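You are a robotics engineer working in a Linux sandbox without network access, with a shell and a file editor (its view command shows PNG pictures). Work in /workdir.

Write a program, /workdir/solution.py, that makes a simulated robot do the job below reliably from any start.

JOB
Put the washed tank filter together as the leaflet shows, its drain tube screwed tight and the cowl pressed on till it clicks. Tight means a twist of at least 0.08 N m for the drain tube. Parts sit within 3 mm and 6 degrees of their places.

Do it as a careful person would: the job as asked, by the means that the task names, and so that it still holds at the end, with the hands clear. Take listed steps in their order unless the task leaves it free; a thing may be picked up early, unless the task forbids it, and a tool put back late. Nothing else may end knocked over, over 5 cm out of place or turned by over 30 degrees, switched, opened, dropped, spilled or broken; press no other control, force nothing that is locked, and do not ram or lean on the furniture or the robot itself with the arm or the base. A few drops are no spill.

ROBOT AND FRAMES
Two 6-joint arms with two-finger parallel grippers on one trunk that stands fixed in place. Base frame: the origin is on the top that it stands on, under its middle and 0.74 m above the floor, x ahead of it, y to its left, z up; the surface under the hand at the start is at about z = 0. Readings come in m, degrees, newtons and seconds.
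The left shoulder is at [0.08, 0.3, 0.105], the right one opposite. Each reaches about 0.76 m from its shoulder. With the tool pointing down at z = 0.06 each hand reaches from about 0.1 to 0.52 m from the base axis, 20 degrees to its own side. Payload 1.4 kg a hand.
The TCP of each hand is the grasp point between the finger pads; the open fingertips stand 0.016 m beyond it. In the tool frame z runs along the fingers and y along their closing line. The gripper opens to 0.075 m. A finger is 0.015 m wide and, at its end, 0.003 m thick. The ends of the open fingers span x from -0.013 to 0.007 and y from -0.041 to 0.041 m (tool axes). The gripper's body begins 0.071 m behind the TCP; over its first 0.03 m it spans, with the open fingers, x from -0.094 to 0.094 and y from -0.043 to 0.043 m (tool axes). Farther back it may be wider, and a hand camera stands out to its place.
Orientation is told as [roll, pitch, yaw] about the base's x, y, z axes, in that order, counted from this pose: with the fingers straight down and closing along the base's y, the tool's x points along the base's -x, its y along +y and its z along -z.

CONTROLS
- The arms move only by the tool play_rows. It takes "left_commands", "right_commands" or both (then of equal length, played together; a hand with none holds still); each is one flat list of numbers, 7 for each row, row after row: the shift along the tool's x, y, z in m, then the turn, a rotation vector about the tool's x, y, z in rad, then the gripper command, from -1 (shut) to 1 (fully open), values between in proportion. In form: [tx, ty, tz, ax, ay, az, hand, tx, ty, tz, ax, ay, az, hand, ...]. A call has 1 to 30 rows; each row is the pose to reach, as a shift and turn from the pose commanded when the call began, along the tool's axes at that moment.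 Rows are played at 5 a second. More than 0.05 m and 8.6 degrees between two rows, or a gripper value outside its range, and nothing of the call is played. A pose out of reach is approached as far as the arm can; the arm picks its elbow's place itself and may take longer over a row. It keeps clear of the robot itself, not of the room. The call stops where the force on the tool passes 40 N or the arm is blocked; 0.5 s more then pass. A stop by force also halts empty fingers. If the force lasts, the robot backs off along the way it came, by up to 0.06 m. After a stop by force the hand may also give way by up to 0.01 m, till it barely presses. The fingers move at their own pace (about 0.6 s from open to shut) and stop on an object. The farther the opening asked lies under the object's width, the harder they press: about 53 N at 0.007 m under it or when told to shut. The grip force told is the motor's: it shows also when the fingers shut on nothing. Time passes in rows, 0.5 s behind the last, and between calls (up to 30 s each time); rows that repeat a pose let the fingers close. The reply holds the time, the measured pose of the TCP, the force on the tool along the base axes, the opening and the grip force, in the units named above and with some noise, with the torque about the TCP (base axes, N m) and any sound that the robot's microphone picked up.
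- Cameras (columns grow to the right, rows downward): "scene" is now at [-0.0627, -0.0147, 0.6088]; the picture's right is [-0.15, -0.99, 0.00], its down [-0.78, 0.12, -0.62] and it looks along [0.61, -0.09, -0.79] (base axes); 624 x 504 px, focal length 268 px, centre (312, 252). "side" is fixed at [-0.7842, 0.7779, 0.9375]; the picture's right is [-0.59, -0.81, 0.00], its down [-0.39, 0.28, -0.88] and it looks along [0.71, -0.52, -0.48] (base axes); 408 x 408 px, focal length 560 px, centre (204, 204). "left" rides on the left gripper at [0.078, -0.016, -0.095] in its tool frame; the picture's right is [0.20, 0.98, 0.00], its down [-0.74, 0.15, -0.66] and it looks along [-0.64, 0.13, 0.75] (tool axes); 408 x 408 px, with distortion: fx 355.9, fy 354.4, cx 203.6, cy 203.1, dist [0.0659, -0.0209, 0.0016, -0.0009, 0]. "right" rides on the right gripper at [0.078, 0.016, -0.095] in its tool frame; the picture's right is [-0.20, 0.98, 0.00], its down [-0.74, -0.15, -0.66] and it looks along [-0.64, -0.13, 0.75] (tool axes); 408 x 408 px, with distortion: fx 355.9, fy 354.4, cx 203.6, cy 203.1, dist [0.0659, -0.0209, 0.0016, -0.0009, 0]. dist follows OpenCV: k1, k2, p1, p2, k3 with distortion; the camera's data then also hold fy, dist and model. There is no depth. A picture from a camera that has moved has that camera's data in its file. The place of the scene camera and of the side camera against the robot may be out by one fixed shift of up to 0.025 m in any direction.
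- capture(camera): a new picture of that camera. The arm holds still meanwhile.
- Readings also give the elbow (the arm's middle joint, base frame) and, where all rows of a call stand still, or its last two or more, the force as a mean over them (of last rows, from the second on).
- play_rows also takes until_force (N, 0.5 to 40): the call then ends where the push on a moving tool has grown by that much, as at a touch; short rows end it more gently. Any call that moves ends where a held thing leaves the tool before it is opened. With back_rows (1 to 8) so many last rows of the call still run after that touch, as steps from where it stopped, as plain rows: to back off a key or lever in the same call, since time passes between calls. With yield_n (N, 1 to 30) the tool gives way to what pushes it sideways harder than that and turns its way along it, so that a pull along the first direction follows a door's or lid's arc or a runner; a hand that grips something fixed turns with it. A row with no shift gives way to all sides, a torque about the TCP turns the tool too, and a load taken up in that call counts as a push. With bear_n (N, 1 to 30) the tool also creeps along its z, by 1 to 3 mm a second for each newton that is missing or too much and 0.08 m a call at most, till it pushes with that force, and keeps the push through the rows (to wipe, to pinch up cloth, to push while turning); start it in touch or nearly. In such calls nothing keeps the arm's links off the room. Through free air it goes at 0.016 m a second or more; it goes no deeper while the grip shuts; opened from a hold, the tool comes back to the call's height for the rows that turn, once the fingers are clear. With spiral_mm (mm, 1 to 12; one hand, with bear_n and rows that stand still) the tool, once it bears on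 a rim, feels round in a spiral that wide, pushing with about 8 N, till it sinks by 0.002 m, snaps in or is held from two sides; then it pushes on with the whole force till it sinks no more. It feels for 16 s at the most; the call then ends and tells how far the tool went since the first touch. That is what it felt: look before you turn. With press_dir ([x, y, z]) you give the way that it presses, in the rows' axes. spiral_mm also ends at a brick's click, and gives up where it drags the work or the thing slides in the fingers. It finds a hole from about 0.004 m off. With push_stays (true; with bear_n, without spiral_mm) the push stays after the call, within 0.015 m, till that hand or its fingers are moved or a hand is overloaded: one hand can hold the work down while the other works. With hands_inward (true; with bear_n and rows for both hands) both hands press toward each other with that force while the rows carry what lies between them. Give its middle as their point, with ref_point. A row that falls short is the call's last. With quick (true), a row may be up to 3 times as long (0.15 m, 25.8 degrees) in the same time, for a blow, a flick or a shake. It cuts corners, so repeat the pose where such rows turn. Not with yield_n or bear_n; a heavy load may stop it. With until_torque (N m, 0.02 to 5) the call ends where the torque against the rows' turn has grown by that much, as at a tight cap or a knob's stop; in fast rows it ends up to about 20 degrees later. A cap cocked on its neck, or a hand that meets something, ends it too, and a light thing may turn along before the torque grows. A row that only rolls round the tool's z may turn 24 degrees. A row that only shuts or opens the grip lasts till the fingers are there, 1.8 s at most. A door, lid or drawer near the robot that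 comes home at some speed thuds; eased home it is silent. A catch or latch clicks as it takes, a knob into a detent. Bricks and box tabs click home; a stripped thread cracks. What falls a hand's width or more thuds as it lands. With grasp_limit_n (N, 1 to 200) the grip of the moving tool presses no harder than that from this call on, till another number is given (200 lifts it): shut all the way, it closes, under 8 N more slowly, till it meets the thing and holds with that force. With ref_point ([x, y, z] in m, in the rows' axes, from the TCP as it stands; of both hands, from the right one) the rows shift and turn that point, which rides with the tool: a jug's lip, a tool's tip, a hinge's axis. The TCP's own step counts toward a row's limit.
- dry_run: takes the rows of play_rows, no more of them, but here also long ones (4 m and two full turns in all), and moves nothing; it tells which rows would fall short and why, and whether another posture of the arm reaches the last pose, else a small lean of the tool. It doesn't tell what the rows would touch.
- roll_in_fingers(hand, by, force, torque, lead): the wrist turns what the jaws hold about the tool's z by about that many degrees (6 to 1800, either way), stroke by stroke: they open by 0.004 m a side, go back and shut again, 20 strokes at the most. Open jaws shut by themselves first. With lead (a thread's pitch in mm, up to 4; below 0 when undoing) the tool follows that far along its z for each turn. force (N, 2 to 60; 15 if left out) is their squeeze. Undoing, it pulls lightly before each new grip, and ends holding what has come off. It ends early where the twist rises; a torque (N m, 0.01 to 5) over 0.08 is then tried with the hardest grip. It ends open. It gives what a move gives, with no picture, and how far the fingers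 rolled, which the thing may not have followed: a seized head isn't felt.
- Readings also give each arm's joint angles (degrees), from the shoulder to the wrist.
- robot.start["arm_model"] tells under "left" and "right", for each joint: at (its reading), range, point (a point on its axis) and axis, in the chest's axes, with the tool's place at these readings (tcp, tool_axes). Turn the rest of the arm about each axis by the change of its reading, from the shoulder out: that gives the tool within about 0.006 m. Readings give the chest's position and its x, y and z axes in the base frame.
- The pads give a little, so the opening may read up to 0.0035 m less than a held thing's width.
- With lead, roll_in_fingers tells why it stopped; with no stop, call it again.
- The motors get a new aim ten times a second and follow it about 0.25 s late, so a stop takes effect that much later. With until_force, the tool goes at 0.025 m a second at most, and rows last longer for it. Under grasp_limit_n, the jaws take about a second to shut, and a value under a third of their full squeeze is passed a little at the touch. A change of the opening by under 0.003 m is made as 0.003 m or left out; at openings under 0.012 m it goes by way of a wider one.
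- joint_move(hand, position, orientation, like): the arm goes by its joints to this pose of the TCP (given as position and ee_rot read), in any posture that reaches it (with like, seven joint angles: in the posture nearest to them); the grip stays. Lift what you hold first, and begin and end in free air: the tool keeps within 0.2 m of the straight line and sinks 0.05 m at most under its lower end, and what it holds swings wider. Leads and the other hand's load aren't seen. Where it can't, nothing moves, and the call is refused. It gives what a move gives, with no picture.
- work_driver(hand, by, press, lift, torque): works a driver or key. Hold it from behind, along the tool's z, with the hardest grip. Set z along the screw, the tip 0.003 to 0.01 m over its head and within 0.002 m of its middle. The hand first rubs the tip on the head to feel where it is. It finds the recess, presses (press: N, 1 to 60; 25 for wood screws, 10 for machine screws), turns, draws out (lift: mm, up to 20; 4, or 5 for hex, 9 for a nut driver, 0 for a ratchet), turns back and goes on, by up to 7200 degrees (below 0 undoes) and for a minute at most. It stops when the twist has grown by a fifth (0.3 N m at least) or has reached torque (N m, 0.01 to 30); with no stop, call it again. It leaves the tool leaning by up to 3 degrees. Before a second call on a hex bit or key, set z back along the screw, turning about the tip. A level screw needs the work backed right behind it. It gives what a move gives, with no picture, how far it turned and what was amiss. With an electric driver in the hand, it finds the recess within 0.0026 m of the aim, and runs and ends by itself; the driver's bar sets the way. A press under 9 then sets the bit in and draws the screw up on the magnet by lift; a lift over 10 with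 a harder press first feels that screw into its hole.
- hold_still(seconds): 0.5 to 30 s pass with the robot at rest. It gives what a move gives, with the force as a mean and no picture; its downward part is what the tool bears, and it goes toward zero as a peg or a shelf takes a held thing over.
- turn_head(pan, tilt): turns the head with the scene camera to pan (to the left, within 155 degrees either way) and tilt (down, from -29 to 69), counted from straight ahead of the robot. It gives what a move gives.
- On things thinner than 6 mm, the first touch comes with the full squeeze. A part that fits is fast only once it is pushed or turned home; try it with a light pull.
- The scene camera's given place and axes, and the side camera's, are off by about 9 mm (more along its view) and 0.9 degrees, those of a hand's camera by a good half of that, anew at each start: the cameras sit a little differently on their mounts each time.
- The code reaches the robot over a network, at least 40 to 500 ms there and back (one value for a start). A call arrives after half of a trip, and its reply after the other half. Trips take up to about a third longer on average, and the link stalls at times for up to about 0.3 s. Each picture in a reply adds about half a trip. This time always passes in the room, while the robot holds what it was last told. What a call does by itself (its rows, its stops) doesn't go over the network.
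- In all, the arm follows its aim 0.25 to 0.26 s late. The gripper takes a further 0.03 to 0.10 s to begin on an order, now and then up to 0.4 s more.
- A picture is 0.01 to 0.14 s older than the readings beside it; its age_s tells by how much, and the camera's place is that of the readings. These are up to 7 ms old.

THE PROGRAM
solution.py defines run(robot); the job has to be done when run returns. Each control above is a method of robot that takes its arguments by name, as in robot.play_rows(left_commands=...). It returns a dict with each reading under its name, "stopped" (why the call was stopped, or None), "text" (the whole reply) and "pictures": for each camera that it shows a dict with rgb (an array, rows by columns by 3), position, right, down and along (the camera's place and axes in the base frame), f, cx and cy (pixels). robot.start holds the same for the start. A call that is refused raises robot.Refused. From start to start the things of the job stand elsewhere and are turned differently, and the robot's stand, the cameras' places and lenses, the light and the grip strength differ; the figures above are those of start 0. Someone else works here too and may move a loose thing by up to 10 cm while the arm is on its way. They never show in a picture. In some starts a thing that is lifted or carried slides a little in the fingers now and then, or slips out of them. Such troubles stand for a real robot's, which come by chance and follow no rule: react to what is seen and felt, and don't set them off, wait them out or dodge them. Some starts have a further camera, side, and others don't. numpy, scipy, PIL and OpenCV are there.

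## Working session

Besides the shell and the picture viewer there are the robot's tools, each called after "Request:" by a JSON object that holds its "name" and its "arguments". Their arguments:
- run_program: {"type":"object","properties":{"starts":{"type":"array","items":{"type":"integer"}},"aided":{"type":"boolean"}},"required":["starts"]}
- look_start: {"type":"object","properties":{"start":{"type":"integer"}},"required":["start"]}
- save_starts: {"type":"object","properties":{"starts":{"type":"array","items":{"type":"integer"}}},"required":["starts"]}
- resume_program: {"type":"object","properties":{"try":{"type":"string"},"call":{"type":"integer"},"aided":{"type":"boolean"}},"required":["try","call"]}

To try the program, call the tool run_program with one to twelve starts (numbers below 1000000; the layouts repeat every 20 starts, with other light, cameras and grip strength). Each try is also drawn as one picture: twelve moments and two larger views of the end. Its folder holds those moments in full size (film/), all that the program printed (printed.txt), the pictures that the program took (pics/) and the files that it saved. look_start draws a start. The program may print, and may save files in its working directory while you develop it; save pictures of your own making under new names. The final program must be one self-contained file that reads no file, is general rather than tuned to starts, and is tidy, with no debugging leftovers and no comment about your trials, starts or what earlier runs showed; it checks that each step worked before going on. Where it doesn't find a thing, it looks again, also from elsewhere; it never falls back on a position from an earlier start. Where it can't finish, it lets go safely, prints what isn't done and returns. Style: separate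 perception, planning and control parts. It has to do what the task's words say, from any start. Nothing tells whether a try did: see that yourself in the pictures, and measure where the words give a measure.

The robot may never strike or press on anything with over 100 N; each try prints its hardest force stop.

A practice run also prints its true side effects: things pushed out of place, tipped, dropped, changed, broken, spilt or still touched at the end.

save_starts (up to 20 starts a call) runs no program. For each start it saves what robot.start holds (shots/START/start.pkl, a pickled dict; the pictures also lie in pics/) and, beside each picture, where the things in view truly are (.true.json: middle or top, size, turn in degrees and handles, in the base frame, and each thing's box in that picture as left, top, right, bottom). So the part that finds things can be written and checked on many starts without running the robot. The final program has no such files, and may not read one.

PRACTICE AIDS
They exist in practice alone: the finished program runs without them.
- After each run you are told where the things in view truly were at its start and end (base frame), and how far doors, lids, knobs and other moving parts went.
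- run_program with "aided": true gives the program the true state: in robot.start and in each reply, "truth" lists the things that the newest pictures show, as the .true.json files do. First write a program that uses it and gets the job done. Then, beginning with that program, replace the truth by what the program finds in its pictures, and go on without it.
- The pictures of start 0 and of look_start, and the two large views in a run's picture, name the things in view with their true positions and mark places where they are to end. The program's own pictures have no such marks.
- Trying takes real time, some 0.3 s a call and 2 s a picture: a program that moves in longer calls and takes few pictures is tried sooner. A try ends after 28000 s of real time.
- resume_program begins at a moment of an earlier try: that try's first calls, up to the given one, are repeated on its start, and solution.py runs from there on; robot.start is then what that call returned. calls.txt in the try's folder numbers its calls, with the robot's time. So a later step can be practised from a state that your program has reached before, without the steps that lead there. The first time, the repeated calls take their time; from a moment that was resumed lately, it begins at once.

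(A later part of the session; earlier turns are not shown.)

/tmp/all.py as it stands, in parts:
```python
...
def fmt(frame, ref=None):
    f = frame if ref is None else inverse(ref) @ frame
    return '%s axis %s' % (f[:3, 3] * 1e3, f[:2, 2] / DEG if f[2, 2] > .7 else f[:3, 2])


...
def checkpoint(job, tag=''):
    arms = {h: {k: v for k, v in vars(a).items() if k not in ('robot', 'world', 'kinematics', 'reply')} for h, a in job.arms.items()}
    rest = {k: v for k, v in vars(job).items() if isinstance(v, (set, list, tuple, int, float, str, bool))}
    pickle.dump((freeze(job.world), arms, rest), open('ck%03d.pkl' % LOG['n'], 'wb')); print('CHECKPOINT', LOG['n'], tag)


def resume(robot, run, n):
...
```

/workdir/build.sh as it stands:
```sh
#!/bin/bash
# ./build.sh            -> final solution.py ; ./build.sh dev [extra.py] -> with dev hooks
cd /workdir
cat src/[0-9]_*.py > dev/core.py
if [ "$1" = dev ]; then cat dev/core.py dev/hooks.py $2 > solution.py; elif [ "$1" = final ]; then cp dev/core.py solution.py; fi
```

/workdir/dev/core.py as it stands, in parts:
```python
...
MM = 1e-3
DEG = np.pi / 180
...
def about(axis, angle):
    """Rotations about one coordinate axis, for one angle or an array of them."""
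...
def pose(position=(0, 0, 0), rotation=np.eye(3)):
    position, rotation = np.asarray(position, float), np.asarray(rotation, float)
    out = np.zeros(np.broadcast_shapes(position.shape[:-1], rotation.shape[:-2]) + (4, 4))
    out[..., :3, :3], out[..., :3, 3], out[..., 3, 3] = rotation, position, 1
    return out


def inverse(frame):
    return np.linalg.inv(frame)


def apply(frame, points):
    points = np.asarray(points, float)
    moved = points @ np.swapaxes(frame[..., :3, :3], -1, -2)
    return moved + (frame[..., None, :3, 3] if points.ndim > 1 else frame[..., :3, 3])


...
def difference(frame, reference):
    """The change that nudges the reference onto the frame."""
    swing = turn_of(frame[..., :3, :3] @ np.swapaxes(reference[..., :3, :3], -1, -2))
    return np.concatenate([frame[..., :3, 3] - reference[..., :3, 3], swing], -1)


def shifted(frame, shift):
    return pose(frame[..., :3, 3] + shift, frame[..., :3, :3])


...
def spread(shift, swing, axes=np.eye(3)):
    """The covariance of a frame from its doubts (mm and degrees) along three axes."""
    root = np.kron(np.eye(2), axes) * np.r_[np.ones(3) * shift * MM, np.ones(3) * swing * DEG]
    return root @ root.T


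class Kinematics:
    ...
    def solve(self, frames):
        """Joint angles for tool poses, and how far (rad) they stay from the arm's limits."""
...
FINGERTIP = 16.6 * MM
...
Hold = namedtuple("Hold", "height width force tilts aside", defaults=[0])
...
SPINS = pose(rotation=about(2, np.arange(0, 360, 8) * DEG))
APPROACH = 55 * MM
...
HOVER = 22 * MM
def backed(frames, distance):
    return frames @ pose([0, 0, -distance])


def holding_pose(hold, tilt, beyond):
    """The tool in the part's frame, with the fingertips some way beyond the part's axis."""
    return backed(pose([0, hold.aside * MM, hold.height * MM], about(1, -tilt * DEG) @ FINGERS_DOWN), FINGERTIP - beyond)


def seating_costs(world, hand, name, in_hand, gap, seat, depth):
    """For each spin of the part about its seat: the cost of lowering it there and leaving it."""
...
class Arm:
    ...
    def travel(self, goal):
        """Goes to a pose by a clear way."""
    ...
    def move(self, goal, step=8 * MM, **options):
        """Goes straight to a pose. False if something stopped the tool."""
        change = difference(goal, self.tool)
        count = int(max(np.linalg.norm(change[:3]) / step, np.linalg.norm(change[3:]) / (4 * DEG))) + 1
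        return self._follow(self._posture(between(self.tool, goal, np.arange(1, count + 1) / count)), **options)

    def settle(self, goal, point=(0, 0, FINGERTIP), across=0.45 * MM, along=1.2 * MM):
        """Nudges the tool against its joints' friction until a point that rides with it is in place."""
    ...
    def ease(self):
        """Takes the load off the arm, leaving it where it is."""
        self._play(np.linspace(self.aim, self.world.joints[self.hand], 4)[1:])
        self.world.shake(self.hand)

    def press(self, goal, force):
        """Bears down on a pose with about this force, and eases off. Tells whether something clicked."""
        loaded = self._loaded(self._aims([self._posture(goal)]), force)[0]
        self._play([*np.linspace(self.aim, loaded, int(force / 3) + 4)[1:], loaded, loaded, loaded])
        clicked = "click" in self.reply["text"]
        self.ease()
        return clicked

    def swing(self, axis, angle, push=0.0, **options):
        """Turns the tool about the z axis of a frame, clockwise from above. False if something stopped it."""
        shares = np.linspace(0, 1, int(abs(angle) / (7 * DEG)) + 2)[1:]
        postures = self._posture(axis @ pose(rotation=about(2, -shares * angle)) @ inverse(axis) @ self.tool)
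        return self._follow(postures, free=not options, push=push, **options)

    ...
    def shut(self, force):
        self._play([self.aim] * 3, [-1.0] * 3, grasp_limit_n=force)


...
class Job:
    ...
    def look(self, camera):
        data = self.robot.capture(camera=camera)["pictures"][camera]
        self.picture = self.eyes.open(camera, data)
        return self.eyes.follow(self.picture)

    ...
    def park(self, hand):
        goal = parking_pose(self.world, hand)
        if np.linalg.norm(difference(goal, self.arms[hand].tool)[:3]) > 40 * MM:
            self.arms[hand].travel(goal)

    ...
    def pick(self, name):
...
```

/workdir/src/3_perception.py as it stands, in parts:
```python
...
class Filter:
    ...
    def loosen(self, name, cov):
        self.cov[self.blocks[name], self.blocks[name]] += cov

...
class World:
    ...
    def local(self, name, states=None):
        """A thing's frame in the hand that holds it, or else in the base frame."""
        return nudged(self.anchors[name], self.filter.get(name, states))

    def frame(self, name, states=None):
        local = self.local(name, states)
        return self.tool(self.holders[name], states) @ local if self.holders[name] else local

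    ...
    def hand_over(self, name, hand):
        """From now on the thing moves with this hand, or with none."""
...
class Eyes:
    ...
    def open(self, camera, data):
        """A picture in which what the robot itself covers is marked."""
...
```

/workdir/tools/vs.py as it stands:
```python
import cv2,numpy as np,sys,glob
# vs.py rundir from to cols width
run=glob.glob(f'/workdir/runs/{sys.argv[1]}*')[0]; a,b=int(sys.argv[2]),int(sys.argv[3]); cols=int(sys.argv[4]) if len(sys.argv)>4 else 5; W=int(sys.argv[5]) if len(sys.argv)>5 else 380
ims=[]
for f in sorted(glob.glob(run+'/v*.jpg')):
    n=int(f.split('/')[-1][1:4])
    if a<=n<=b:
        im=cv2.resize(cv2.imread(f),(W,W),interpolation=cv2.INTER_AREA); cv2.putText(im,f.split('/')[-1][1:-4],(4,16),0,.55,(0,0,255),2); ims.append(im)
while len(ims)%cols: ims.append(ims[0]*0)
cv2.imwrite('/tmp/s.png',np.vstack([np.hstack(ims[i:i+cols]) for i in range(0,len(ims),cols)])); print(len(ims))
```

View /workdir/start0/pics/000_scene.png

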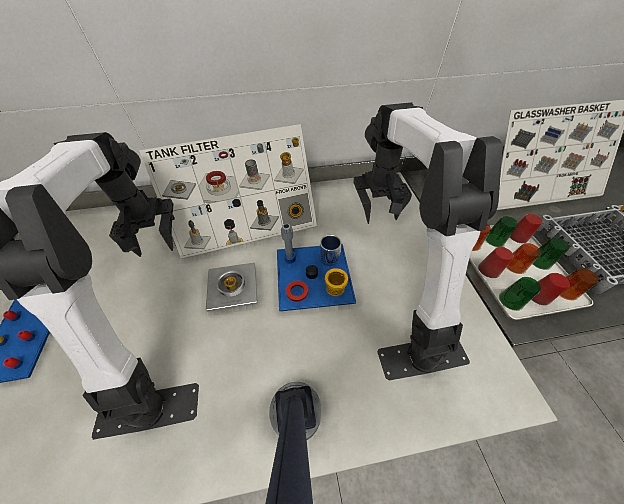

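```bash
cd /workdir && cat > dev/x4.py <<'EOF'

def tipz(job, arm): return apply(inverse(job.world.frame('sump')) @ arm.tool, [0, 0, FINGERTIP]) * 1e3

def _run(robot):
    self = job = resume(robot, '015', 164); world = w = job.world
    arm = job.arms['left']
    hold = Hold(103, 30, 15, (12,))
    tool = holding_pose(hold, 12, 4 * MM)
    def axis():
        return shifted(w.frame('sump'), [0, 0, (w.frame('tube')[2, 3] - w.frame('sump')[2, 3])])
    joints, margin = arm.kinematics.solve(axis() @ SPINS @ tool)
    print(np.c_[np.arange(0, 360, 8), joints / DEG, margin / DEG])
    now = inverse(axis()) @ arm.tool
    cur = np.argmin([np.linalg.norm(difference(s @ tool, now)[3:]) for s in SPINS]); print('cur', cur * 8)
    arm.move(axis() @ SPINS[cur] @ tool)
    centre = np.argmin(np.where(margin > 0, np.abs(joints[:, 5]), 9)); print('centre', centre * 8)
    def spun(a): return axis() @ pose(rotation=about(2, centre * 8 * DEG + a)) @ tool
    at = (cur - centre) * 8 * DEG
    total = 0
    for stroke in range(10):
        arm.swing(axis(), at - 45 * DEG)
        self.look('left')
        arm.settle(spun(45 * DEG), across=0.8 * MM)
        arm.shut(12)
        w.hand_over('tube', None)
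        r = arm.reply; print('   T0', r['left_wrist_torque'], r['left_ft_force'])
        for part in range(3):
            ok = arm.swing(axis(), 30 * DEG, push=3.0)
            total += 30
            r = arm.reply; print('   total', total, 'T', r['left_wrist_torque'], 'tip', tipz(job, arm), 'lag', (arm.aim - w.joints['left']) / DEG)
        arm.ease()
        arm.open(.044)
        w.filter.loosen('tube', spread([.5, .5, 2], [.5, .5, 0]))
        self.look('left')
        checkpoint(job, 'stroke %d' % stroke)
        at = -45 * DEG
        if stroke == 5: break
EOF
./build.sh dev dev/x4.py
```

```text
(no output)
```

Request:
{"name": "resume_program", "arguments": {"try": "015_start5", "call": 164}}

```text
start 5: the program ran to its end; ended at 312 s after 70 calls; force stops 0; side effects: none; picture: runs/016_start5/film.png
truly, at the start (base frame, m): sump seal middle [0.273, -0.03, 0.013], turned 90.0 degrees; mesh filter middle [0.375, -0.132, 0.043], turned 90.0 degrees; crumb basket middle [0.273, -0.132, 0.034], turned 90.0 degrees; drain tube middle [0.383, -0.018, 0.077], turned 90.0 degrees; tube cowl middle [0.325, -0.075, 0.021], turned 90.0 degrees; filter sump middle [0.325, 0.13, 0.014], turned -90.0 degrees; blue filter board middle [0.325, -0.08, 0.014], turned -90.0 degrees; leaflet middle [0.573, 0.089, 0.133], turned -83.0 degrees; amber water glass middle [0.348, -0.584, 0.041], turned 90.0 degrees; wash jet middle [0.326, 0.6, 0.023], turned 90.0 degrees; wash jet middle [0.264, 0.6, 0.023], turned 90.0 degrees; blue jet board middle [0.295, 0.63, 0.01], turned -90.0 degrees; wash jet middle [0.202, 0.6, 0.023], turned 90.0 degrees; wash jet middle [0.326, 0.66, 0.023], turned 90.0 degrees; green water glass middle [0.152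, -0.584, 0.044], turned 90.0 degrees; drive jet middle [0.264, 0.66, 0.023], turned 90.0 degrees
truly, at the end (base frame, m): 
[ -0.33   2.19 112.57 105.41 133.75 -11.29] F [0.0, -1.2, 6.7] gap 29.2 13.4
   total 450 T [0.02, 0.06, 0.08] tip [  0.22  -1.02 114.49] lag [0.02 0.17 0.23 0.05 0.04 0.09]
  #221 left open(1) -> None at [313.63 129.68 132.12]  F [-0.1, -0.3, 0.8] gap 43.9 0.0
  #222 look left corr [-0.08  0.77 -0.16]: basket q0.85 n181 s0 | board q0.95 n63 s1 | sump q0.70 n121 s2 | tube q0.48 n119 s0 | mesh!(0.57) q0.72 n100 s0
       basket on sump [ 1.15 -0.6  53.02] axis [ 1.07 -0.18] 
       mesh on sump [-0.74 -0.43 23.84] axis [ 2.04 -0.15] 
       tube on sump [ 0.05  0.27 17.77] axis [ 0.12 -0.38] 
CHECKPOINT 222 stroke 4
  #223 left swing(1) -> True at [301.89 131.61 123.11] miss [-11.98   3.65 104.99 -18.31 170.58   5.09] F [-0.6, -0.6, 2.0] gap 43.9 0.1
  #224 look left corr [-0.31 -0.77  0.29]: basket q0.85 n144 s1 | sump q0.59 n212 s1 | mesh!(0.54) q0.71 n104 s1 | tube q0.44 n112 s4
       basket on sump [ 1.15 -0.6  53.  ] axis [ 1.06 -0.18] 
       mesh on sump [-1.15 -1.86 24.07] axis [1.99 0.04] 
       tube on sump [ 0.01  0.36 18.2 ] axis [ 0.1  -0.08] 
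  #227 left settle(3) -> True at [311.82 127.19 133.26] miss [ 0.32 -0.07 -0.61  0.03 -0.22 -0.08] F [1.2, -0.5, 1.1] gap 43.9 0.1
  #228 left shut(1) -> None at [312.06 127.5  133.36]  F [-0.8, 1.6, -0.3] gap 28.8 13.2
   T0 [-0.02, -0.04, 0.0] [-0.8, 1.6, -0.3]
  #229 left swing(1) -> True at [312.41 128.68 132.63] miss [ -1.44   0.71 114.09  24.51 166.1   -2.51] F [1.1, -1.6, 4.1] gap 28.8 14.2
   total 480 T [0.08, -0.05, 0.04] tip [  1.68  -0.15 116.05] lag [-0.04  0.26  0.19  0.14  0.01  0.21]
  #230 left swing(1) -> True at [312.63 128.78 132.35] miss [ -1.22   0.81 113.81  66.68 155.25  -7.38] F [0.1, -1.8, 5.1] gap 28.8 14.3
   total 510 T [0.08, -0.1, 0.08] tip [  0.85  -1.6  115.77] lag [ 0.    0.14  0.3  -0.01 -0.06  0.11]
  #231 left swing(1) -> True at [313.27 129.42 131.94] miss [ -0.58   1.45 113.4  105.48 133.94 -11.44] F [3.3, -2.4, 8.3] gap 28.8 13.4
   total 540 T [0.0, 0.03, 0.02] tip [ -0.11  -1.75 115.35] lag [0.   0.21 0.2  0.07 0.03 0.01]
  #233 left open(1) -> None at [313.57 128.84 132.5 ]  F [0.8, -0.6, 1.6] gap 43.9 0.0
  #234 look left corr [ 0.36  1.02 -0.34]: basket q0.85 n182 s1 | board q0.97 n63 s0 | sump q0.71 n119 s1 | tube q0.47 n118 s0 | mesh!(0.54) q0.69 n100 s0
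       basket on sump [ 1.14 -0.6  52.99] axis [ 1.04 -0.18] 
       mesh on sump [-0.75 -0.3  24.02] axis [ 1.92 -0.2 ] 
       tube on sump [ 0.04  0.35 17.33] axis [ 0.11 -0.27] 
CHECKPOINT 234 stroke 5
```

```bash
cd /workdir && grep -E "total|T0|tube on|cur|centre" runs/016_start5/printed.txt | cut -c1-200; sed -n 1,46p runs/016_start5/printed.txt | awk 'NR%3==1'; python3 tools/vs.py 016 0 400 6 300
```

```text
cur 328
centre 328
       tube on sump [-0.43 -0.59 20.78] axis [0.31 0.32] 
   T0 [-0.06, -0.03, -0.05] [-0.6, 1.8, 0.3]
   total 30 T [0.0, -0.1, 0.07] tip [ -0.11  -0.2  119.16] lag [0.02 0.32 0.1  0.21 0.02 0.23]
   total 60 T [-0.02, -0.03, 0.07] tip [  0.17   0.28 118.72] lag [-0.04  0.17  0.26  0.04 -0.   -0.03]
   total 90 T [0.11, -0.01, 0.06] tip [ -0.46  -0.3  118.25] lag [ 0.01  0.2   0.21  0.05 -0.04  0.05]
       tube on sump [ 0.13 -0.29 19.72] axis [ 0.13 -0.13] 
       tube on sump [ 0.08 -0.2  20.04] axis [0.14 0.1 ] 
   T0 [-0.02, 0.01, 0.01] [0.0, 0.8, -0.1]
   total 120 T [0.03, -0.06, 0.1] tip [  1.39  -0.44 116.93] lag [-0.04  0.26  0.15  0.2  -0.03  0.11]
   total 150 T [0.01, 0.01, -0.02] tip [  0.29  -2.01 116.73] lag [ 0.09  0.14  0.31 -0.02  0.04  0.05]
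   total 180 T [0.1, 0.25, -0.06] tip [ -0.89  -2.92 116.4 ] lag [0.09 0.27 0.14 0.18 0.07 0.04]
       tube on sump [ 0.07 -0.1  19.17] axis [ 0.12 -0.21] 
       tube on sump [ 0.07  0.06 19.7 ] axis [0.14 0.15] 
   T0 [-0.06, -0.04, -0.03] [-1.9, 0.8, 0.1]
   total 210 T [-0.08, -0.1, 0.05] tip [  0.56   0.8  118.02] lag [-0.05  0.3   0.15  0.14 -0.01  0.2 ]
   total 240 T [0.02, -0.16, 0.1] tip [  0.31   0.51 117.56] lag [-0.02  0.25  0.16  0.09 -0.04  0.05]
   total 270 T [0.0, 0.1, -0.01] tip [  0.1    0.12 117.09] lag [ 0.04  0.15  0.27 -0.02  0.04 -0.07]
       tube on sump [ 0.19  0.15 18.58] axis [ 0.18 -0.11] 
       tube on sump [ 0.22  0.11 18.99] axis [0.17 0.21] 
   T0 [-0.07, -0.01, -0.02] [-0.9, 0.5, 0.7]
   total 300 T [0.04, -0.07, 0.02] tip [  0.99   0.17 116.38] lag [-0.02  0.28  0.14  0.16  0.02  0.18]
   total 330 T [0.0, -0.08, 0.01] tip [  1.03  -0.38 115.83] lag [-0.04  0.14  0.28  0.03 -0.02  0.11]
   total 360 T [0.1, 0.01, 0.05] tip [  0.3   -0.68 115.4 ] lag [-0.04  0.23  0.19  0.06 -0.07 -0.07]
       tube on sump [ 0.12  0.2  18.17] axis [ 0.14 -0.14] 
       tube on sump [ 0.11  0.19 18.16] axis [ 0.16 -0.14] 
   T0 [0.03, -0.04, -0.01] [-1.2, 0.5, -0.9]
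   total 390 T [-0.01, -0.04, 0.09] tip [  0.93  -0.25 115.33] lag [ 0.01  0.37  0.05  0.25 -0.01  0.15]
   total 420 T [0.01, 0.03, -0.01] tip [  0.83  -0.52 115.11] lag [-0.01  0.19  0.26  0.05  0.01  0.03]
   total 450 T [0.02, 0.06, 0.08] tip [  0.22  -1.02 114.49] lag [0.02 0.17 0.23 0.05 0.04 0.09]
       tube on sump [ 0.05  0.27 17.77] axis [ 0.12 -0.38] 
       tube on sump [ 0.01  0.36 18.2 ] axis [ 0.1  -0.08] 
   T0 [-0.02, -0.04, 0.0] [-0.8, 1.6, -0.3]
   total 480 T [0.08, -0.05, 0.04] tip [  1.68  -0.15 116.05] lag [-0.04  0.26  0.19  0.14  0.01  0.21]
   total 510 T [0.08, -0.1, 0.08] tip [  0.85  -1.6  115.77] lag [ 0.    0.14  0.3  -0.01 -0.06  0.11]
   total 540 T [0.0, 0.03, 0.02] tip [ -0.11  -1.75 115.35] lag [0.   0.21 0.2  0.07 0.03 0.01]
       tube on sump [ 0.04  0.35 17.33] axis [ 0.11 -0.27] 
[[   0.    -33.49    5.91   94.8    69.26   -6.55  -32.61   18.74]
 [  24.    -33.18    6.51   93.99   72.93  -10.04  -56.29   15.07]
 [  48.    -33.02    7.33   92.96   77.8   -11.86  -80.51   10.2 ]
 [  72.    -33.05    8.24   91.94   82.98  -11.62 -105.06    5.02]
 [  96.    -33.26    9.04   91.14   87.49   -9.32 -129.58  -11.58]
 [ 120.    -33.62    9.58   90.65   90.58   -5.37 -153.82  -35.82]
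 [ 144.    -34.06    9.8    90.47   91.78   -0.48 -177.81  -59.81]
 [ 168.    -34.52    9.66   90.58   90.95    4.49  158.22  -40.22]
 [ 192.    -34.89    9.18   91.     88.19    8.67  134.04  -16.04]
 [ 216.    -35.13    8.42   91.75   83.88   11.31  109.57    4.12]
 [ 240.    -35.18    7.52   92.74   78.76   11.94   85.02    9.24]
 [ 264.    -35.04    6.66   93.79   73.77   10.49   60.72   14.23]
 [ 288.    -34.75    6.01   94.66   69.82    7.26   36.94   18.18]
 [ 312.    -34.35    5.65   95.17   67.58    2.86   13.66   20.42]
 [ 336.    -33.9     5.61   95.22   67.38   -2.     -9.39   20.62]
cur 328
12
```

View /tmp/s.png

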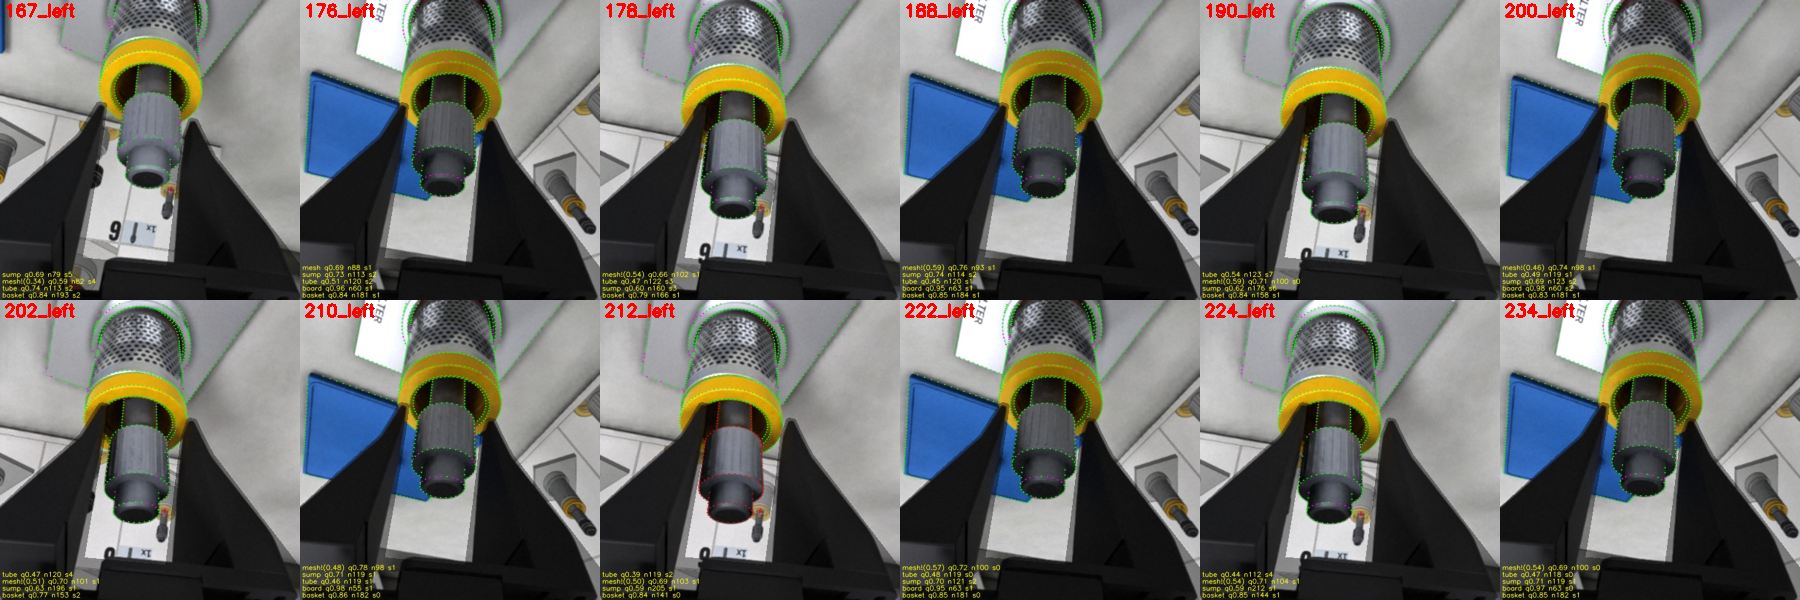

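```bash
cd /workdir && cat > dev/x4.py <<'EOF'

def tipz(job, arm): return apply(inverse(job.world.frame('sump')) @ arm.tool, [0, 0, FINGERTIP]) * 1e3

def _run(robot):
    self = job = resume(robot, '016', 234); world = w = job.world
    arm = job.arms['left']
    hold = Hold(103, 30, 15, (12,))
    tool = holding_pose(hold, 12, 4 * MM)
    def axis():
        return shifted(w.frame('sump'), [0, 0, (w.frame('tube')[2, 3] - w.frame('sump')[2, 3])])
    def spun(a): return axis() @ pose(rotation=about(2, 328 * DEG + a)) @ tool
    at = -45 * DEG
    total = 540
    for stroke in range(10):
        arm.swing(axis(), at - 60 * DEG)
        arm.settle(spun(60 * DEG), across=0.8 * MM)
        arm.shut(12)
        w.hand_over('tube', None)
        r = arm.reply; print('   T0', r['left_wrist_torque'], r['left_ft_force'])
        for part in range(3):
            ok = arm.swing(axis(), 40 * DEG, push=2.0)
            total += 40
            r = arm.reply; print('   total', total, 'T', r['left_wrist_torque'], 'tip', tipz(job, arm), 'lag', (arm.aim - w.joints['left']) / DEG)
        arm.ease()
        arm.open(.044)
        w.filter.loosen('tube', spread([.5, .5, 2], [.5, .5, 0]))
        self.look('left')
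        checkpoint(job, 'stroke %d' % stroke)
        at = -60 * DEG
EOF
./build.sh dev dev/x4.py
```

```text
(no output)
```

Request:
{"name": "resume_program", "arguments": {"try": "016_start5", "call": 234}}

```text
start 5: the program ran to its end; ended at 505 s after 113 calls; force stops 0; side effects: none; picture: runs/017_start5/film.png
truly, at the start (base frame, m): sump seal middle [0.273, -0.03, 0.013], turned 90.0 degrees; mesh filter middle [0.375, -0.132, 0.043], turned 90.0 degrees; crumb basket middle [0.273, -0.132, 0.034], turned 90.0 degrees; drain tube middle [0.383, -0.018, 0.077], turned 90.0 degrees; tube cowl middle [0.325, -0.075, 0.021], turned 90.0 degrees; filter sump middle [0.325, 0.13, 0.014], turned -90.0 degrees; blue filter board middle [0.325, -0.08, 0.014], turned -90.0 degrees; leaflet middle [0.573, 0.089, 0.133], turned -83.0 degrees; amber water glass middle [0.348, -0.584, 0.041], turned 90.0 degrees; wash jet middle [0.326, 0.6, 0.023], turned 90.0 degrees; wash jet middle [0.264, 0.6, 0.023], turned 90.0 degrees; blue jet board middle [0.295, 0.63, 0.01], turned -90.0 degrees; wash jet middle [0.202, 0.6, 0.023], turned 90.0 degrees; wash jet middle [0.326, 0.66, 0.023], turned 90.0 degrees; green water glass middle [0.152, -0.584, 0.044], turned 90.0 degrees; drive jet middle [0.264, 0.66, 0.023], turned 90.0 degrees
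truly, at the end (base frame, m): 
ng(1) -> True at [310.88 133.54 125.87] miss [ -2.96   5.59 110.98  71.97 154.24  -7.04] F [-2.7, 1.7, 1.0] gap 29.5 10.4
   total 1580 T [-0.04, -0.02, 0.28] tip [ -1.33   3.28 109.16] lag [-0.03  0.03  0.12 -0.17  0.04  0.12]
  #333 left swing(1) -> True at [315.   134.01 124.18] miss [  1.17   6.05 109.29 121.98 122.39 -11.62] F [0.0, -1.2, 3.3] gap 29.2 9.5
   total 1620 T [0.05, -0.02, 0.25] tip [  0.71   3.22 107.45] lag [ 0.05 -0.02  0.16 -0.04  0.09  0.09]
  #335 left open(1) -> None at [314.99 134.69 124.11]  F [0.7, 0.1, 0.7] gap 44.3 0.1
  #336 look left corr [-0.38 -0.19 -0.59]: basket q0.77 n164 s0 | board q0.95 n47 s1 | sump q0.68 n190 s3 | tube q0.29 n119 s0 | mesh q0.72 n90 s0 | cowl q0.87 n16 s0
       basket on sump [-0.96  1.17 52.61] axis [0.55 0.02] 
       mesh on sump [ 0.59  1.98 23.83] axis [ 0.02 -0.26] 
       tube on sump [ 0.09 -0.13 14.48] axis [ 0.03 -0.44] 
CHECKPOINT 336 stroke 8
  #337 left swing(1) -> True at [308.29 126.91 121.7 ] miss [ -5.53  -1.02 106.81 -41.38 164.88   3.45] F [4.7, -1.7, 4.9] gap 44.3 0.4
  #340 left settle(3) -> True at [311.32 126.48 129.57] miss [-0.46 -0.14 -0.64 -0.02  0.23  0.  ] F [0.8, -0.5, -0.6] gap 44.3 0.1
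  #341 left shut(1) -> None at [310.77 126.84 129.62]  F [-0.8, 0.6, 0.8] gap 29.2 14.2
   T0 [-0.04, -0.04, -0.05] [-0.8, 0.6, 0.8]
  #342 left swing(1) -> True at [309.48 129.77 128.61] miss [ -4.34   1.84 113.73  15.71 167.64  -1.16] F [-2.9, 1.1, -0.9] gap 29.5 10.6
   total 1660 T [0.08, 0.07, 0.18] tip [ -1.35   1.38 111.94] lag [-0.02  0.19 -0.02  0.05  0.05  0.47]
  #343 left swing(1) -> True at [311.62 133.07 127.32] miss [ -2.2    5.14 112.44  72.1  153.71  -7.23] F [0.8, -1.3, 3.2] gap 29.5 9.8
   total 1700 T [-0.02, -0.01, 0.2] tip [ -0.48   2.75 110.62] lag [-0.06  0.01  0.15 -0.04 -0.03  0.06]
  #344 left swing(1) -> True at [314.79 134.1  125.44] miss [  0.97   6.17 110.56 121.65 122.04 -12.09] F [-1.3, 1.1, 2.2] gap 29.2 9.3
   total 1740 T [0.03, 0.0, 0.3] tip [  0.52   3.18 108.73] lag [0.02 0.04 0.07 0.   0.07 0.11]
  #346 left open(1) -> None at [312.57 135.65 122.55]  F [-1.2, 0.4, 1.5] gap 44.3 0.0
  #347 look left corr [-0.29  0.05 -0.04]: basket q0.68 n159 s0 | sump q0.70 n174 s4 | board q0.99 n35 s1 | tube q0.27 n108 s0 | mesh q0.77 n91 s2 | cowl q0.86 n17 s0
       basket on sump [-0.89  1.32 52.61] axis [0.5  0.03] 
       mesh on sump [ 0.56  1.97 23.8 ] axis [-0.04 -0.2 ] 
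       tube on sump [ 0.09 -0.13 14.48] axis [ 0.03 -0.44] 
CHECKPOINT 347 stroke 9
```

```bash
cd /workdir && grep -E "total|T0|tube on|cur|centre|CHECK|#[0-9]+ play" runs/017_start5/printed.txt | cut -c1-200;  python3 tools/vs.py 017 0 400 5 300
```

```text
   T0 [-0.07, -0.05, 0.01] [-1.0, 1.0, 0.8]
   total 580 T [-0.02, 0.05, 0.04] tip [  0.26   0.5  115.93] lag [0.02 0.17 0.03 0.1  0.05 0.19]
   total 620 T [0.01, -0.12, 0.11] tip [  0.21   0.32 115.6 ] lag [-0.03  0.09  0.12  0.01 -0.04  0.01]
   total 660 T [-0.06, 0.01, 0.0] tip [ -0.38  -0.33 115.22] lag [ 0.03  0.1   0.1   0.01 -0.01 -0.04]
       tube on sump [ 0.06  0.26 16.55] axis [ 0.03 -0.27] 
CHECKPOINT 245 stroke 0
   T0 [-0.03, -0.02, -0.02] [0.1, 0.3, 0.1]
   total 700 T [-0.04, 0.0, 0.1] tip [  1.09   0.83 114.96] lag [-0.    0.12  0.1   0.03  0.04  0.1 ]
   total 740 T [-0.07, 0.03, 0.09] tip [  0.49   0.07 114.26] lag [ 0.04  0.03  0.17 -0.07  0.05  0.02]
   total 780 T [0.05, 0.08, 0.02] tip [  0.32  -0.3  114.24] lag [-0.01  0.15  0.07  0.08  0.    0.06]
       tube on sump [ 0.36 -0.18 16.64] axis [-0.05 -0.62] 
CHECKPOINT 258 stroke 1
   T0 [-0.12, -0.05, 0.01] [-1.3, 0.3, 1.3]
   total 820 T [-0.01, -0.08, 0.08] tip [  0.84  -0.36 113.76] lag [-0.04  0.17  0.01  0.16  0.02  0.11]
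   total 860 T [0.16, 0.07, 0.03] tip [  0.24  -1.2  113.59] lag [ 0.    0.05  0.17 -0.02 -0.03 -0.03]
   total 900 T [0.02, 0.08, 0.05] tip [ -0.01  -1.21 113.14] lag [-0.01  0.09  0.11  0.06 -0.   -0.01]
       tube on sump [ 0.17 -0.14 15.41] axis [-0.03 -0.51] 
CHECKPOINT 267 stroke 2
   T0 [0.04, 0.03, -0.01] [1.5, -1.2, 0.7]
   total 940 T [0.06, -0.09, 0.08] tip [  0.71   0.04 113.55] lag [-0.01  0.17  0.02  0.13  0.02  0.08]
   total 980 T [0.06, 0.07, 0.04] tip [  0.57  -0.41 113.2 ] lag [ 0.    0.01  0.21 -0.06  0.01  0.02]
   total 1020 T [0.11, 0.08, 0.03] tip [  0.2   -0.53 113.18] lag [-0.03  0.14  0.07  0.06 -0.03  0.  ]
       tube on sump [ 0.12 -0.16 14.52] axis [ 0.05 -0.44] 
CHECKPOINT 277 stroke 3
   T0 [-0.07, -0.04, 0.02] [-0.5, -0.1, 0.1]
   total 1060 T [-0.02, 0.02, 0.03] tip [  1.08   0.24 112.25] lag [-0.    0.15  0.05  0.08  0.05  0.15]
   total 1100 T [0.04, -0.09, 0.26] tip [  0.33  -0.89 111.75] lag [-0.03  0.06  0.15  0.    0.01  0.43]
   total 1140 T [-0.11, -0.16, 0.24] tip [ -0.46   1.22 109.42] lag [-0.    0.06  0.03  0.03  0.14  0.02]
       tube on sump [ 0.1  -0.13 14.52] axis [ 0.05 -0.44] 
CHECKPOINT 288 stroke 4
   T0 [-0.03, 0.0, 0.04] [-1.1, 1.6, -0.8]
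   total 1180 T [0.07, 0.03, 0.28] tip [  0.72   0.61 112.21] lag [-0.03  0.19  0.    0.16  0.09  0.36]
   total 1220 T [0.04, -0.05, 0.24] tip [  0.13   0.88 111.09] lag [-0.02 -0.01  0.19 -0.1   0.01  0.09]
   total 1260 T [0.01, -0.04, 0.2] tip [  0.09   3.28 109.39] lag [-0.02  0.13 -0.01  0.05  0.14  0.11]
       tube on sump [ 0.09 -0.12 14.53] axis [ 0.05 -0.44] 
CHECKPOINT 301 stroke 5
   T0 [-0.07, -0.07, 0.01] [-0.3, 0.9, -0.4]
   total 1300 T [0.05, 0.03, 0.17] tip [ -1.16   1.48 112.04] lag [-0.    0.13  0.05 -0.04  0.09  0.44]
   total 1340 T [-0.06, -0.04, 0.32] tip [ -0.01   2.16 110.76] lag [-0.07  0.06  0.1   0.03 -0.07  0.08]
   total 1380 T [0.03, -0.02, 0.28] tip [  0.41   2.25 108.51] lag [0.07 0.01 0.08 0.01 0.15 0.19]
       tube on sump [ 0.09 -0.13 14.51] axis [ 0.04 -0.44] 
CHECKPOINT 312 stroke 6
   T0 [0.09, 0.0, 0.02] [1.2, -1.8, 2.0]
   total 1420 T [-0.03, 0.0, 0.23] tip [  1.77   1.14 111.49] lag [-0.05  0.08  0.09  0.08  0.05  0.48]
   total 1460 T [0.1, 0.06, 0.31] tip [  0.64  -0.13 110.16] lag [-0.    0.07  0.09 -0.01 -0.02  0.13]
   total 1500 T [0.02, -0.02, 0.31] tip [  0.11   1.58 107.88] lag [ 0.01  0.04  0.05 -0.    0.16  0.05]
       tube on sump [ 0.09 -0.13 14.5 ] axis [ 0.04 -0.44] 
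CHECKPOINT 324 stroke 7
   T0 [-0.09, -0.05, 0.0] [-2.0, 1.7, 1.5]
   total 1540 T [0.08, 0.06, 0.24] tip [  0.31   1.27 110.66] lag [-0.06  0.18 -0.01  0.15  0.05  0.43]
   total 1580 T [-0.04, -0.02, 0.28] tip [ -1.33   3.28 109.16] lag [-0.03  0.03  0.12 -0.17  0.04  0.12]
   total 1620 T [0.05, -0.02, 0.25] tip [  0.71   3.22 107.45] lag [ 0.05 -0.02  0.16 -0.04  0.09  0.09]
       tube on sump [ 0.09 -0.13 14.48] axis [ 0.03 -0.44] 
CHECKPOINT 336 stroke 8
   T0 [-0.04, -0.04, -0.05] [-0.8, 0.6, 0.8]
   total 1660 T [0.08, 0.07, 0.18] tip [ -1.35   1.38 111.94] lag [-0.02  0.19 -0.02  0.05  0.05  0.47]
   total 1700 T [-0.02, -0.01, 0.2] tip [ -0.48   2.75 110.62] lag [-0.06  0.01  0.15 -0.04 -0.03  0.06]
   total 1740 T [0.03, 0.0, 0.3] tip [  0.52   3.18 108.73] lag [0.02 0.04 0.07 0.   0.07 0.11]
       tube on sump [ 0.09 -0.13 14.48] axis [ 0.03 -0.44] 
CHECKPOINT 347 stroke 9
10
```

View /workdir/runs/017_start5/film.png

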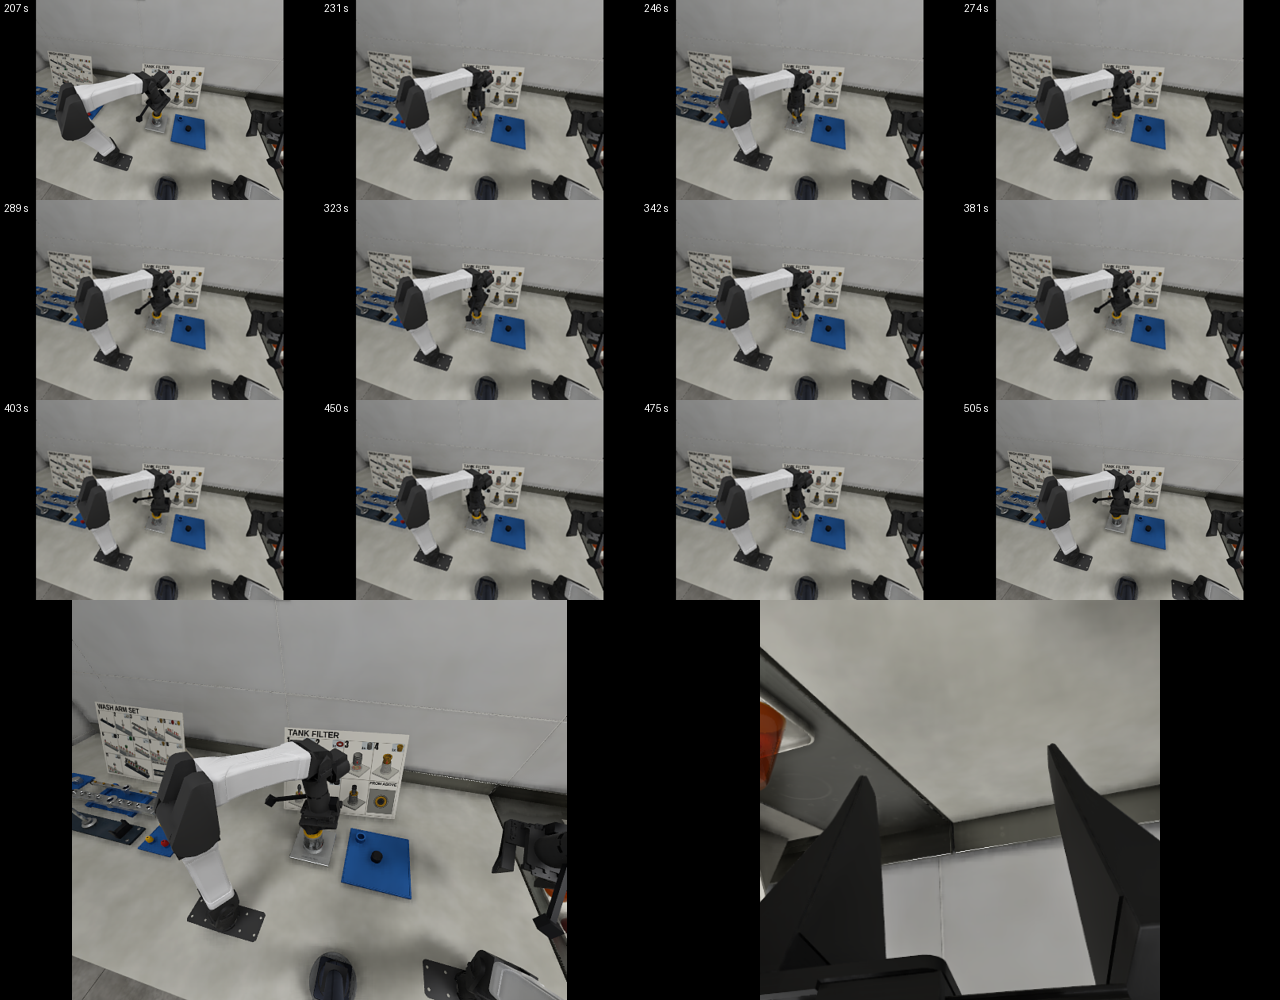

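View /tmp/s.png

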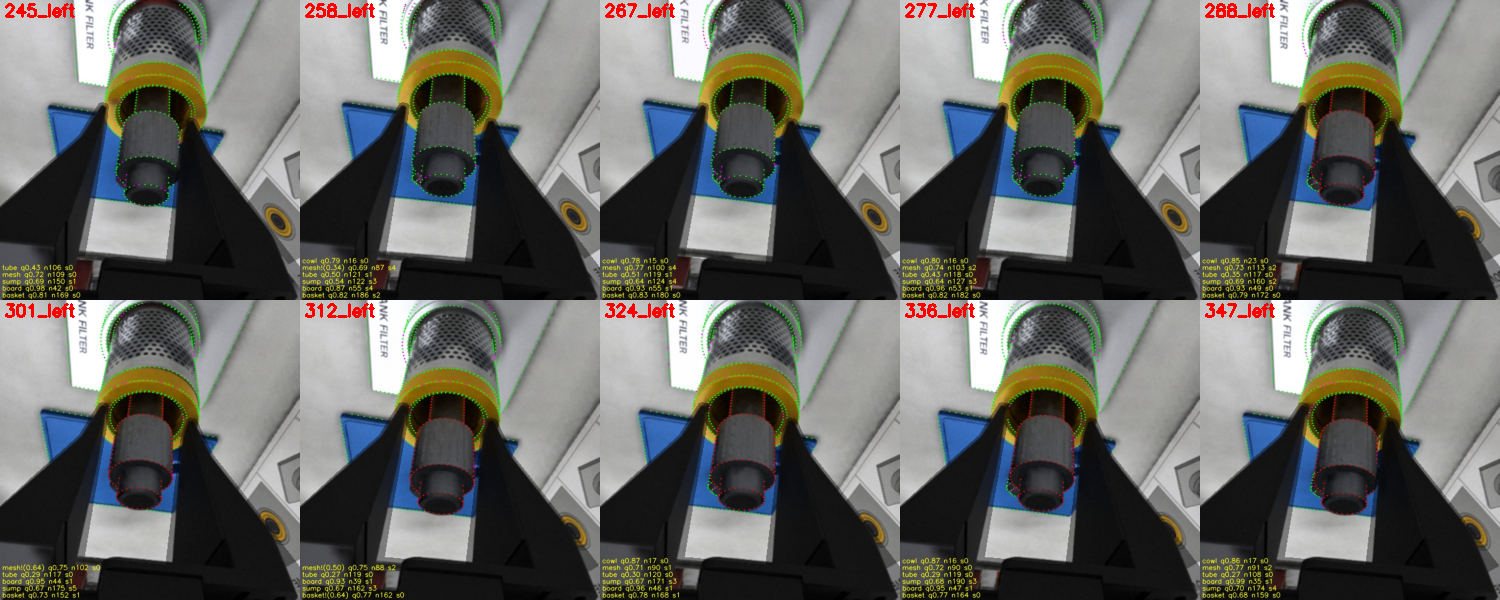

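```bash
cd /workdir
cat dev/xlib.py > dev/x5.py; cat >> dev/x5.py <<'EOF'

def _run(robot):
    self = job = resume(robot, '017', 301); world = w = job.world
    arm = job.arms['left']
    arm.move(backed(arm.tool, 60 * MM)); self.look('left')
    name = 'cowl'
    arm, grasp = job.pick('cowl')
    seat, depth = self.seat(name)
    spin = SPINS[seating_costs(world, arm.hand, name, world.local(name), grasp.opening, seat, depth).argmin()]
    def goal(height):
        return self.seat(name)[0] @ pose([0, 0, height]) @ spin @ inverse(world.local(name))
    arm.travel(goal(depth + HOVER))
    self.look(arm.hand)
    arm.move(goal(depth + 5 * MM), step=5 * MM)
    self.look(arm.hand)
    arm.settle(goal(depth + 3 * MM), world.local(name)[:3, 3])
    self.look(arm.hand)
    arm.settle(goal(depth + 3 * MM), world.local(name)[:3, 3])
    checkpoint(self, name + ' hovering')
    arm.move(goal(depth - 6 * MM), step=3 * MM, free=False)
    self.look(arm.hand)
    for f in (5, 10, 15, 20, 25, 30):
        c = arm.press(goal(0), f); print('   part', f, c, fmt(world.frame(name), world.frame('sump')))
        if c: break
    world.filter.loosen(name, spread([1, 0.3, 1], [0.5, 2, 0.5]))
    self.look(arm.hand)
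    checkpoint(self, name + ' pressed')
    world.hand_over(name, None)
    arm.open(grasp.opening)
    world.filter.loosen(name, spread([1, 1, 4], [2, 2, 0]))
    self.look(arm.hand)
    arm.move(backed(arm.tool, APPROACH))
    self.look(arm.hand)
    job.park('left'); job.park('right')
    self.look('scene')
    checkpoint(self, name + ' put')
EOF
./build.sh dev dev/x5.py
```

```text
(no output)
```

Request:
{"name": "resume_program", "arguments": {"try": "017_start5", "call": 301}}

```text
start 5: the program ran to its end; ended at 490 s after 45 calls; force stops 0; side effects: none; picture: runs/018_start5/film.png
truly, at the start (base frame, m): sump seal middle [0.273, -0.03, 0.013], turned 90.0 degrees; mesh filter middle [0.375, -0.132, 0.043], turned 90.0 degrees; crumb basket middle [0.273, -0.132, 0.034], turned 90.0 degrees; drain tube middle [0.383, -0.018, 0.077], turned 90.0 degrees; tube cowl middle [0.325, -0.075, 0.021], turned 90.0 degrees; filter sump middle [0.325, 0.13, 0.014], turned -90.0 degrees; blue filter board middle [0.325, -0.08, 0.014], turned -90.0 degrees; leaflet middle [0.573, 0.089, 0.133], turned -83.0 degrees; amber water glass middle [0.348, -0.584, 0.041], turned 90.0 degrees; wash jet middle [0.326, 0.6, 0.023], turned 90.0 degrees; wash jet middle [0.264, 0.6, 0.023], turned 90.0 degrees; blue jet board middle [0.295, 0.63, 0.01], turned -90.0 degrees; wash jet middle [0.202, 0.6, 0.023], turned 90.0 degrees; wash jet middle [0.326, 0.66, 0.023], turned 90.0 degrees; green water glass middle [0.152, -0.584, 0.044], turned 90.0 degrees; drive jet middle [0.264, 0.66, 0.023], turned 90.0 degrees
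truly, at the end (base frame, m): 
33.1 31.7
   part 25 False [  1.54  -1.01 140.89] axis [-0.16  0.27]
     pressed: tip [ -3.43   1.48 138.13] F [-2.51, 0.8, 26.61] [-3.0, 1.3, 25.3] T [0.1, 0.0, 0.07] lag [ 0.06  6.15  5.83  7.75 -0.24  0.02]
     pressed: tip [  0.68  -0.47 147.26] F None [0.5, 0.8, 4.3] T [0.13, -0.02, -0.03] lag [ 0.19  0.73  0.92  0.33  0.46 -0.05]
  #339 left press(2) -> False at [308.83 131.36 162.62] miss [ 0.65 -1.31 -0.98 -0.23 -0.53 -0.18] F [0.5, 0.8, 4.3] gap 33.1 31.5
   part 30 False [  1.67  -0.93 140.99] axis [-0.25  0.31]
  #340 look left corr [0.98 0.86 0.05]: basket q0.86 n185 s1 | board q0.86 n92 s1 | cowl q0.85 n95 s0 | tube q0.75 n54 s0 | mesh q0.72 n43 s0 | sump q0.44 n14 s0
       basket on sump [ 1.05 -0.56 52.91] axis [ 1.01 -0.07] 
       cowl on sump [  2.68  -0.06 141.13] axis [-0.44  0.51] in hand [ 1.66  0.17 22.66] axis [-0.42  0.   -0.91]
       mesh on sump [ 1.34  1.03 23.9 ] axis [ 0.88 -0.53] 
       tube on sump [ 0.18  0.25 14.96] axis [0.28 0.14] 
CHECKPOINT 340 cowl pressed
  #341 left open(1) -> None at [309.8  133.01 162.68]  F [0.7, -0.2, 0.1] gap 51.8 0.1
  #342 look left corr [-0.26 -0.5  -0.15]: basket q0.83 n186 s10 | board q0.83 n92 s2 | cowl q0.88 n143 s0 | tube q0.75 n52 s1 | mesh q0.74 n45 s1 | sump q0.35 n16 s0
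       basket on sump [ 1.05 -0.57 52.91] axis [ 1.01 -0.07] 
       cowl on sump [  2.39   0.09 141.43] axis [-0.09  0.43] 
       mesh on sump [ 1.34  1.05 23.87] axis [ 0.87 -0.54] 
       tube on sump [ 0.17  0.23 15.  ] axis [0.27 0.16] 
  #343 left move(1) -> True at [289.77 144.65 212.32] miss [-0.07 -0.7   0.07 -0.18  0.04 -0.08] F [-0.7, 0.5, -0.6] gap 51.8 0.1
  #344 look left corr [-0.28 -0.54 -0.33]: basket q0.86 n118 s4 | board q0.87 n83 s0 | cowl q0.88 n111 s1 | tube q0.76 n40 s1
       basket on sump [ 1.05 -0.56 52.91] axis [ 1.01 -0.06] 
       cowl on sump [  2.23   0.19 141.44] axis [-0.09  0.42] 
       tube on sump [ 0.17  0.23 15.03] axis [0.27 0.18] 
  #345 left travel(1) -> True at [255.35 339.94 190.79] miss [-0.28 -1.44  0.79  0.   -0.12 -0.43] F [2.6, 0.2, 4.8] gap 51.8 0.0
  #346 look scene corr None: board q0.91 n133 s0 | basket q0.79 n85 s1 | sump q0.48 n147 s0 | cowl q0.78 n56 s2 | mesh q0.45 n55 s0 | tube q0.57 n28 s0
       basket on sump [ 1.05 -0.58 52.89] axis [ 1.   -0.06] 
       cowl on sump [  1.86   0.34 141.6 ] axis [-0.11  0.42] 
       mesh on sump [ 1.35  1.   23.81] axis [ 0.86 -0.53] 
       tube on sump [ 0.19  0.2  14.97] axis [0.26 0.17] 
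CHECKPOINT 346 cowl put
```

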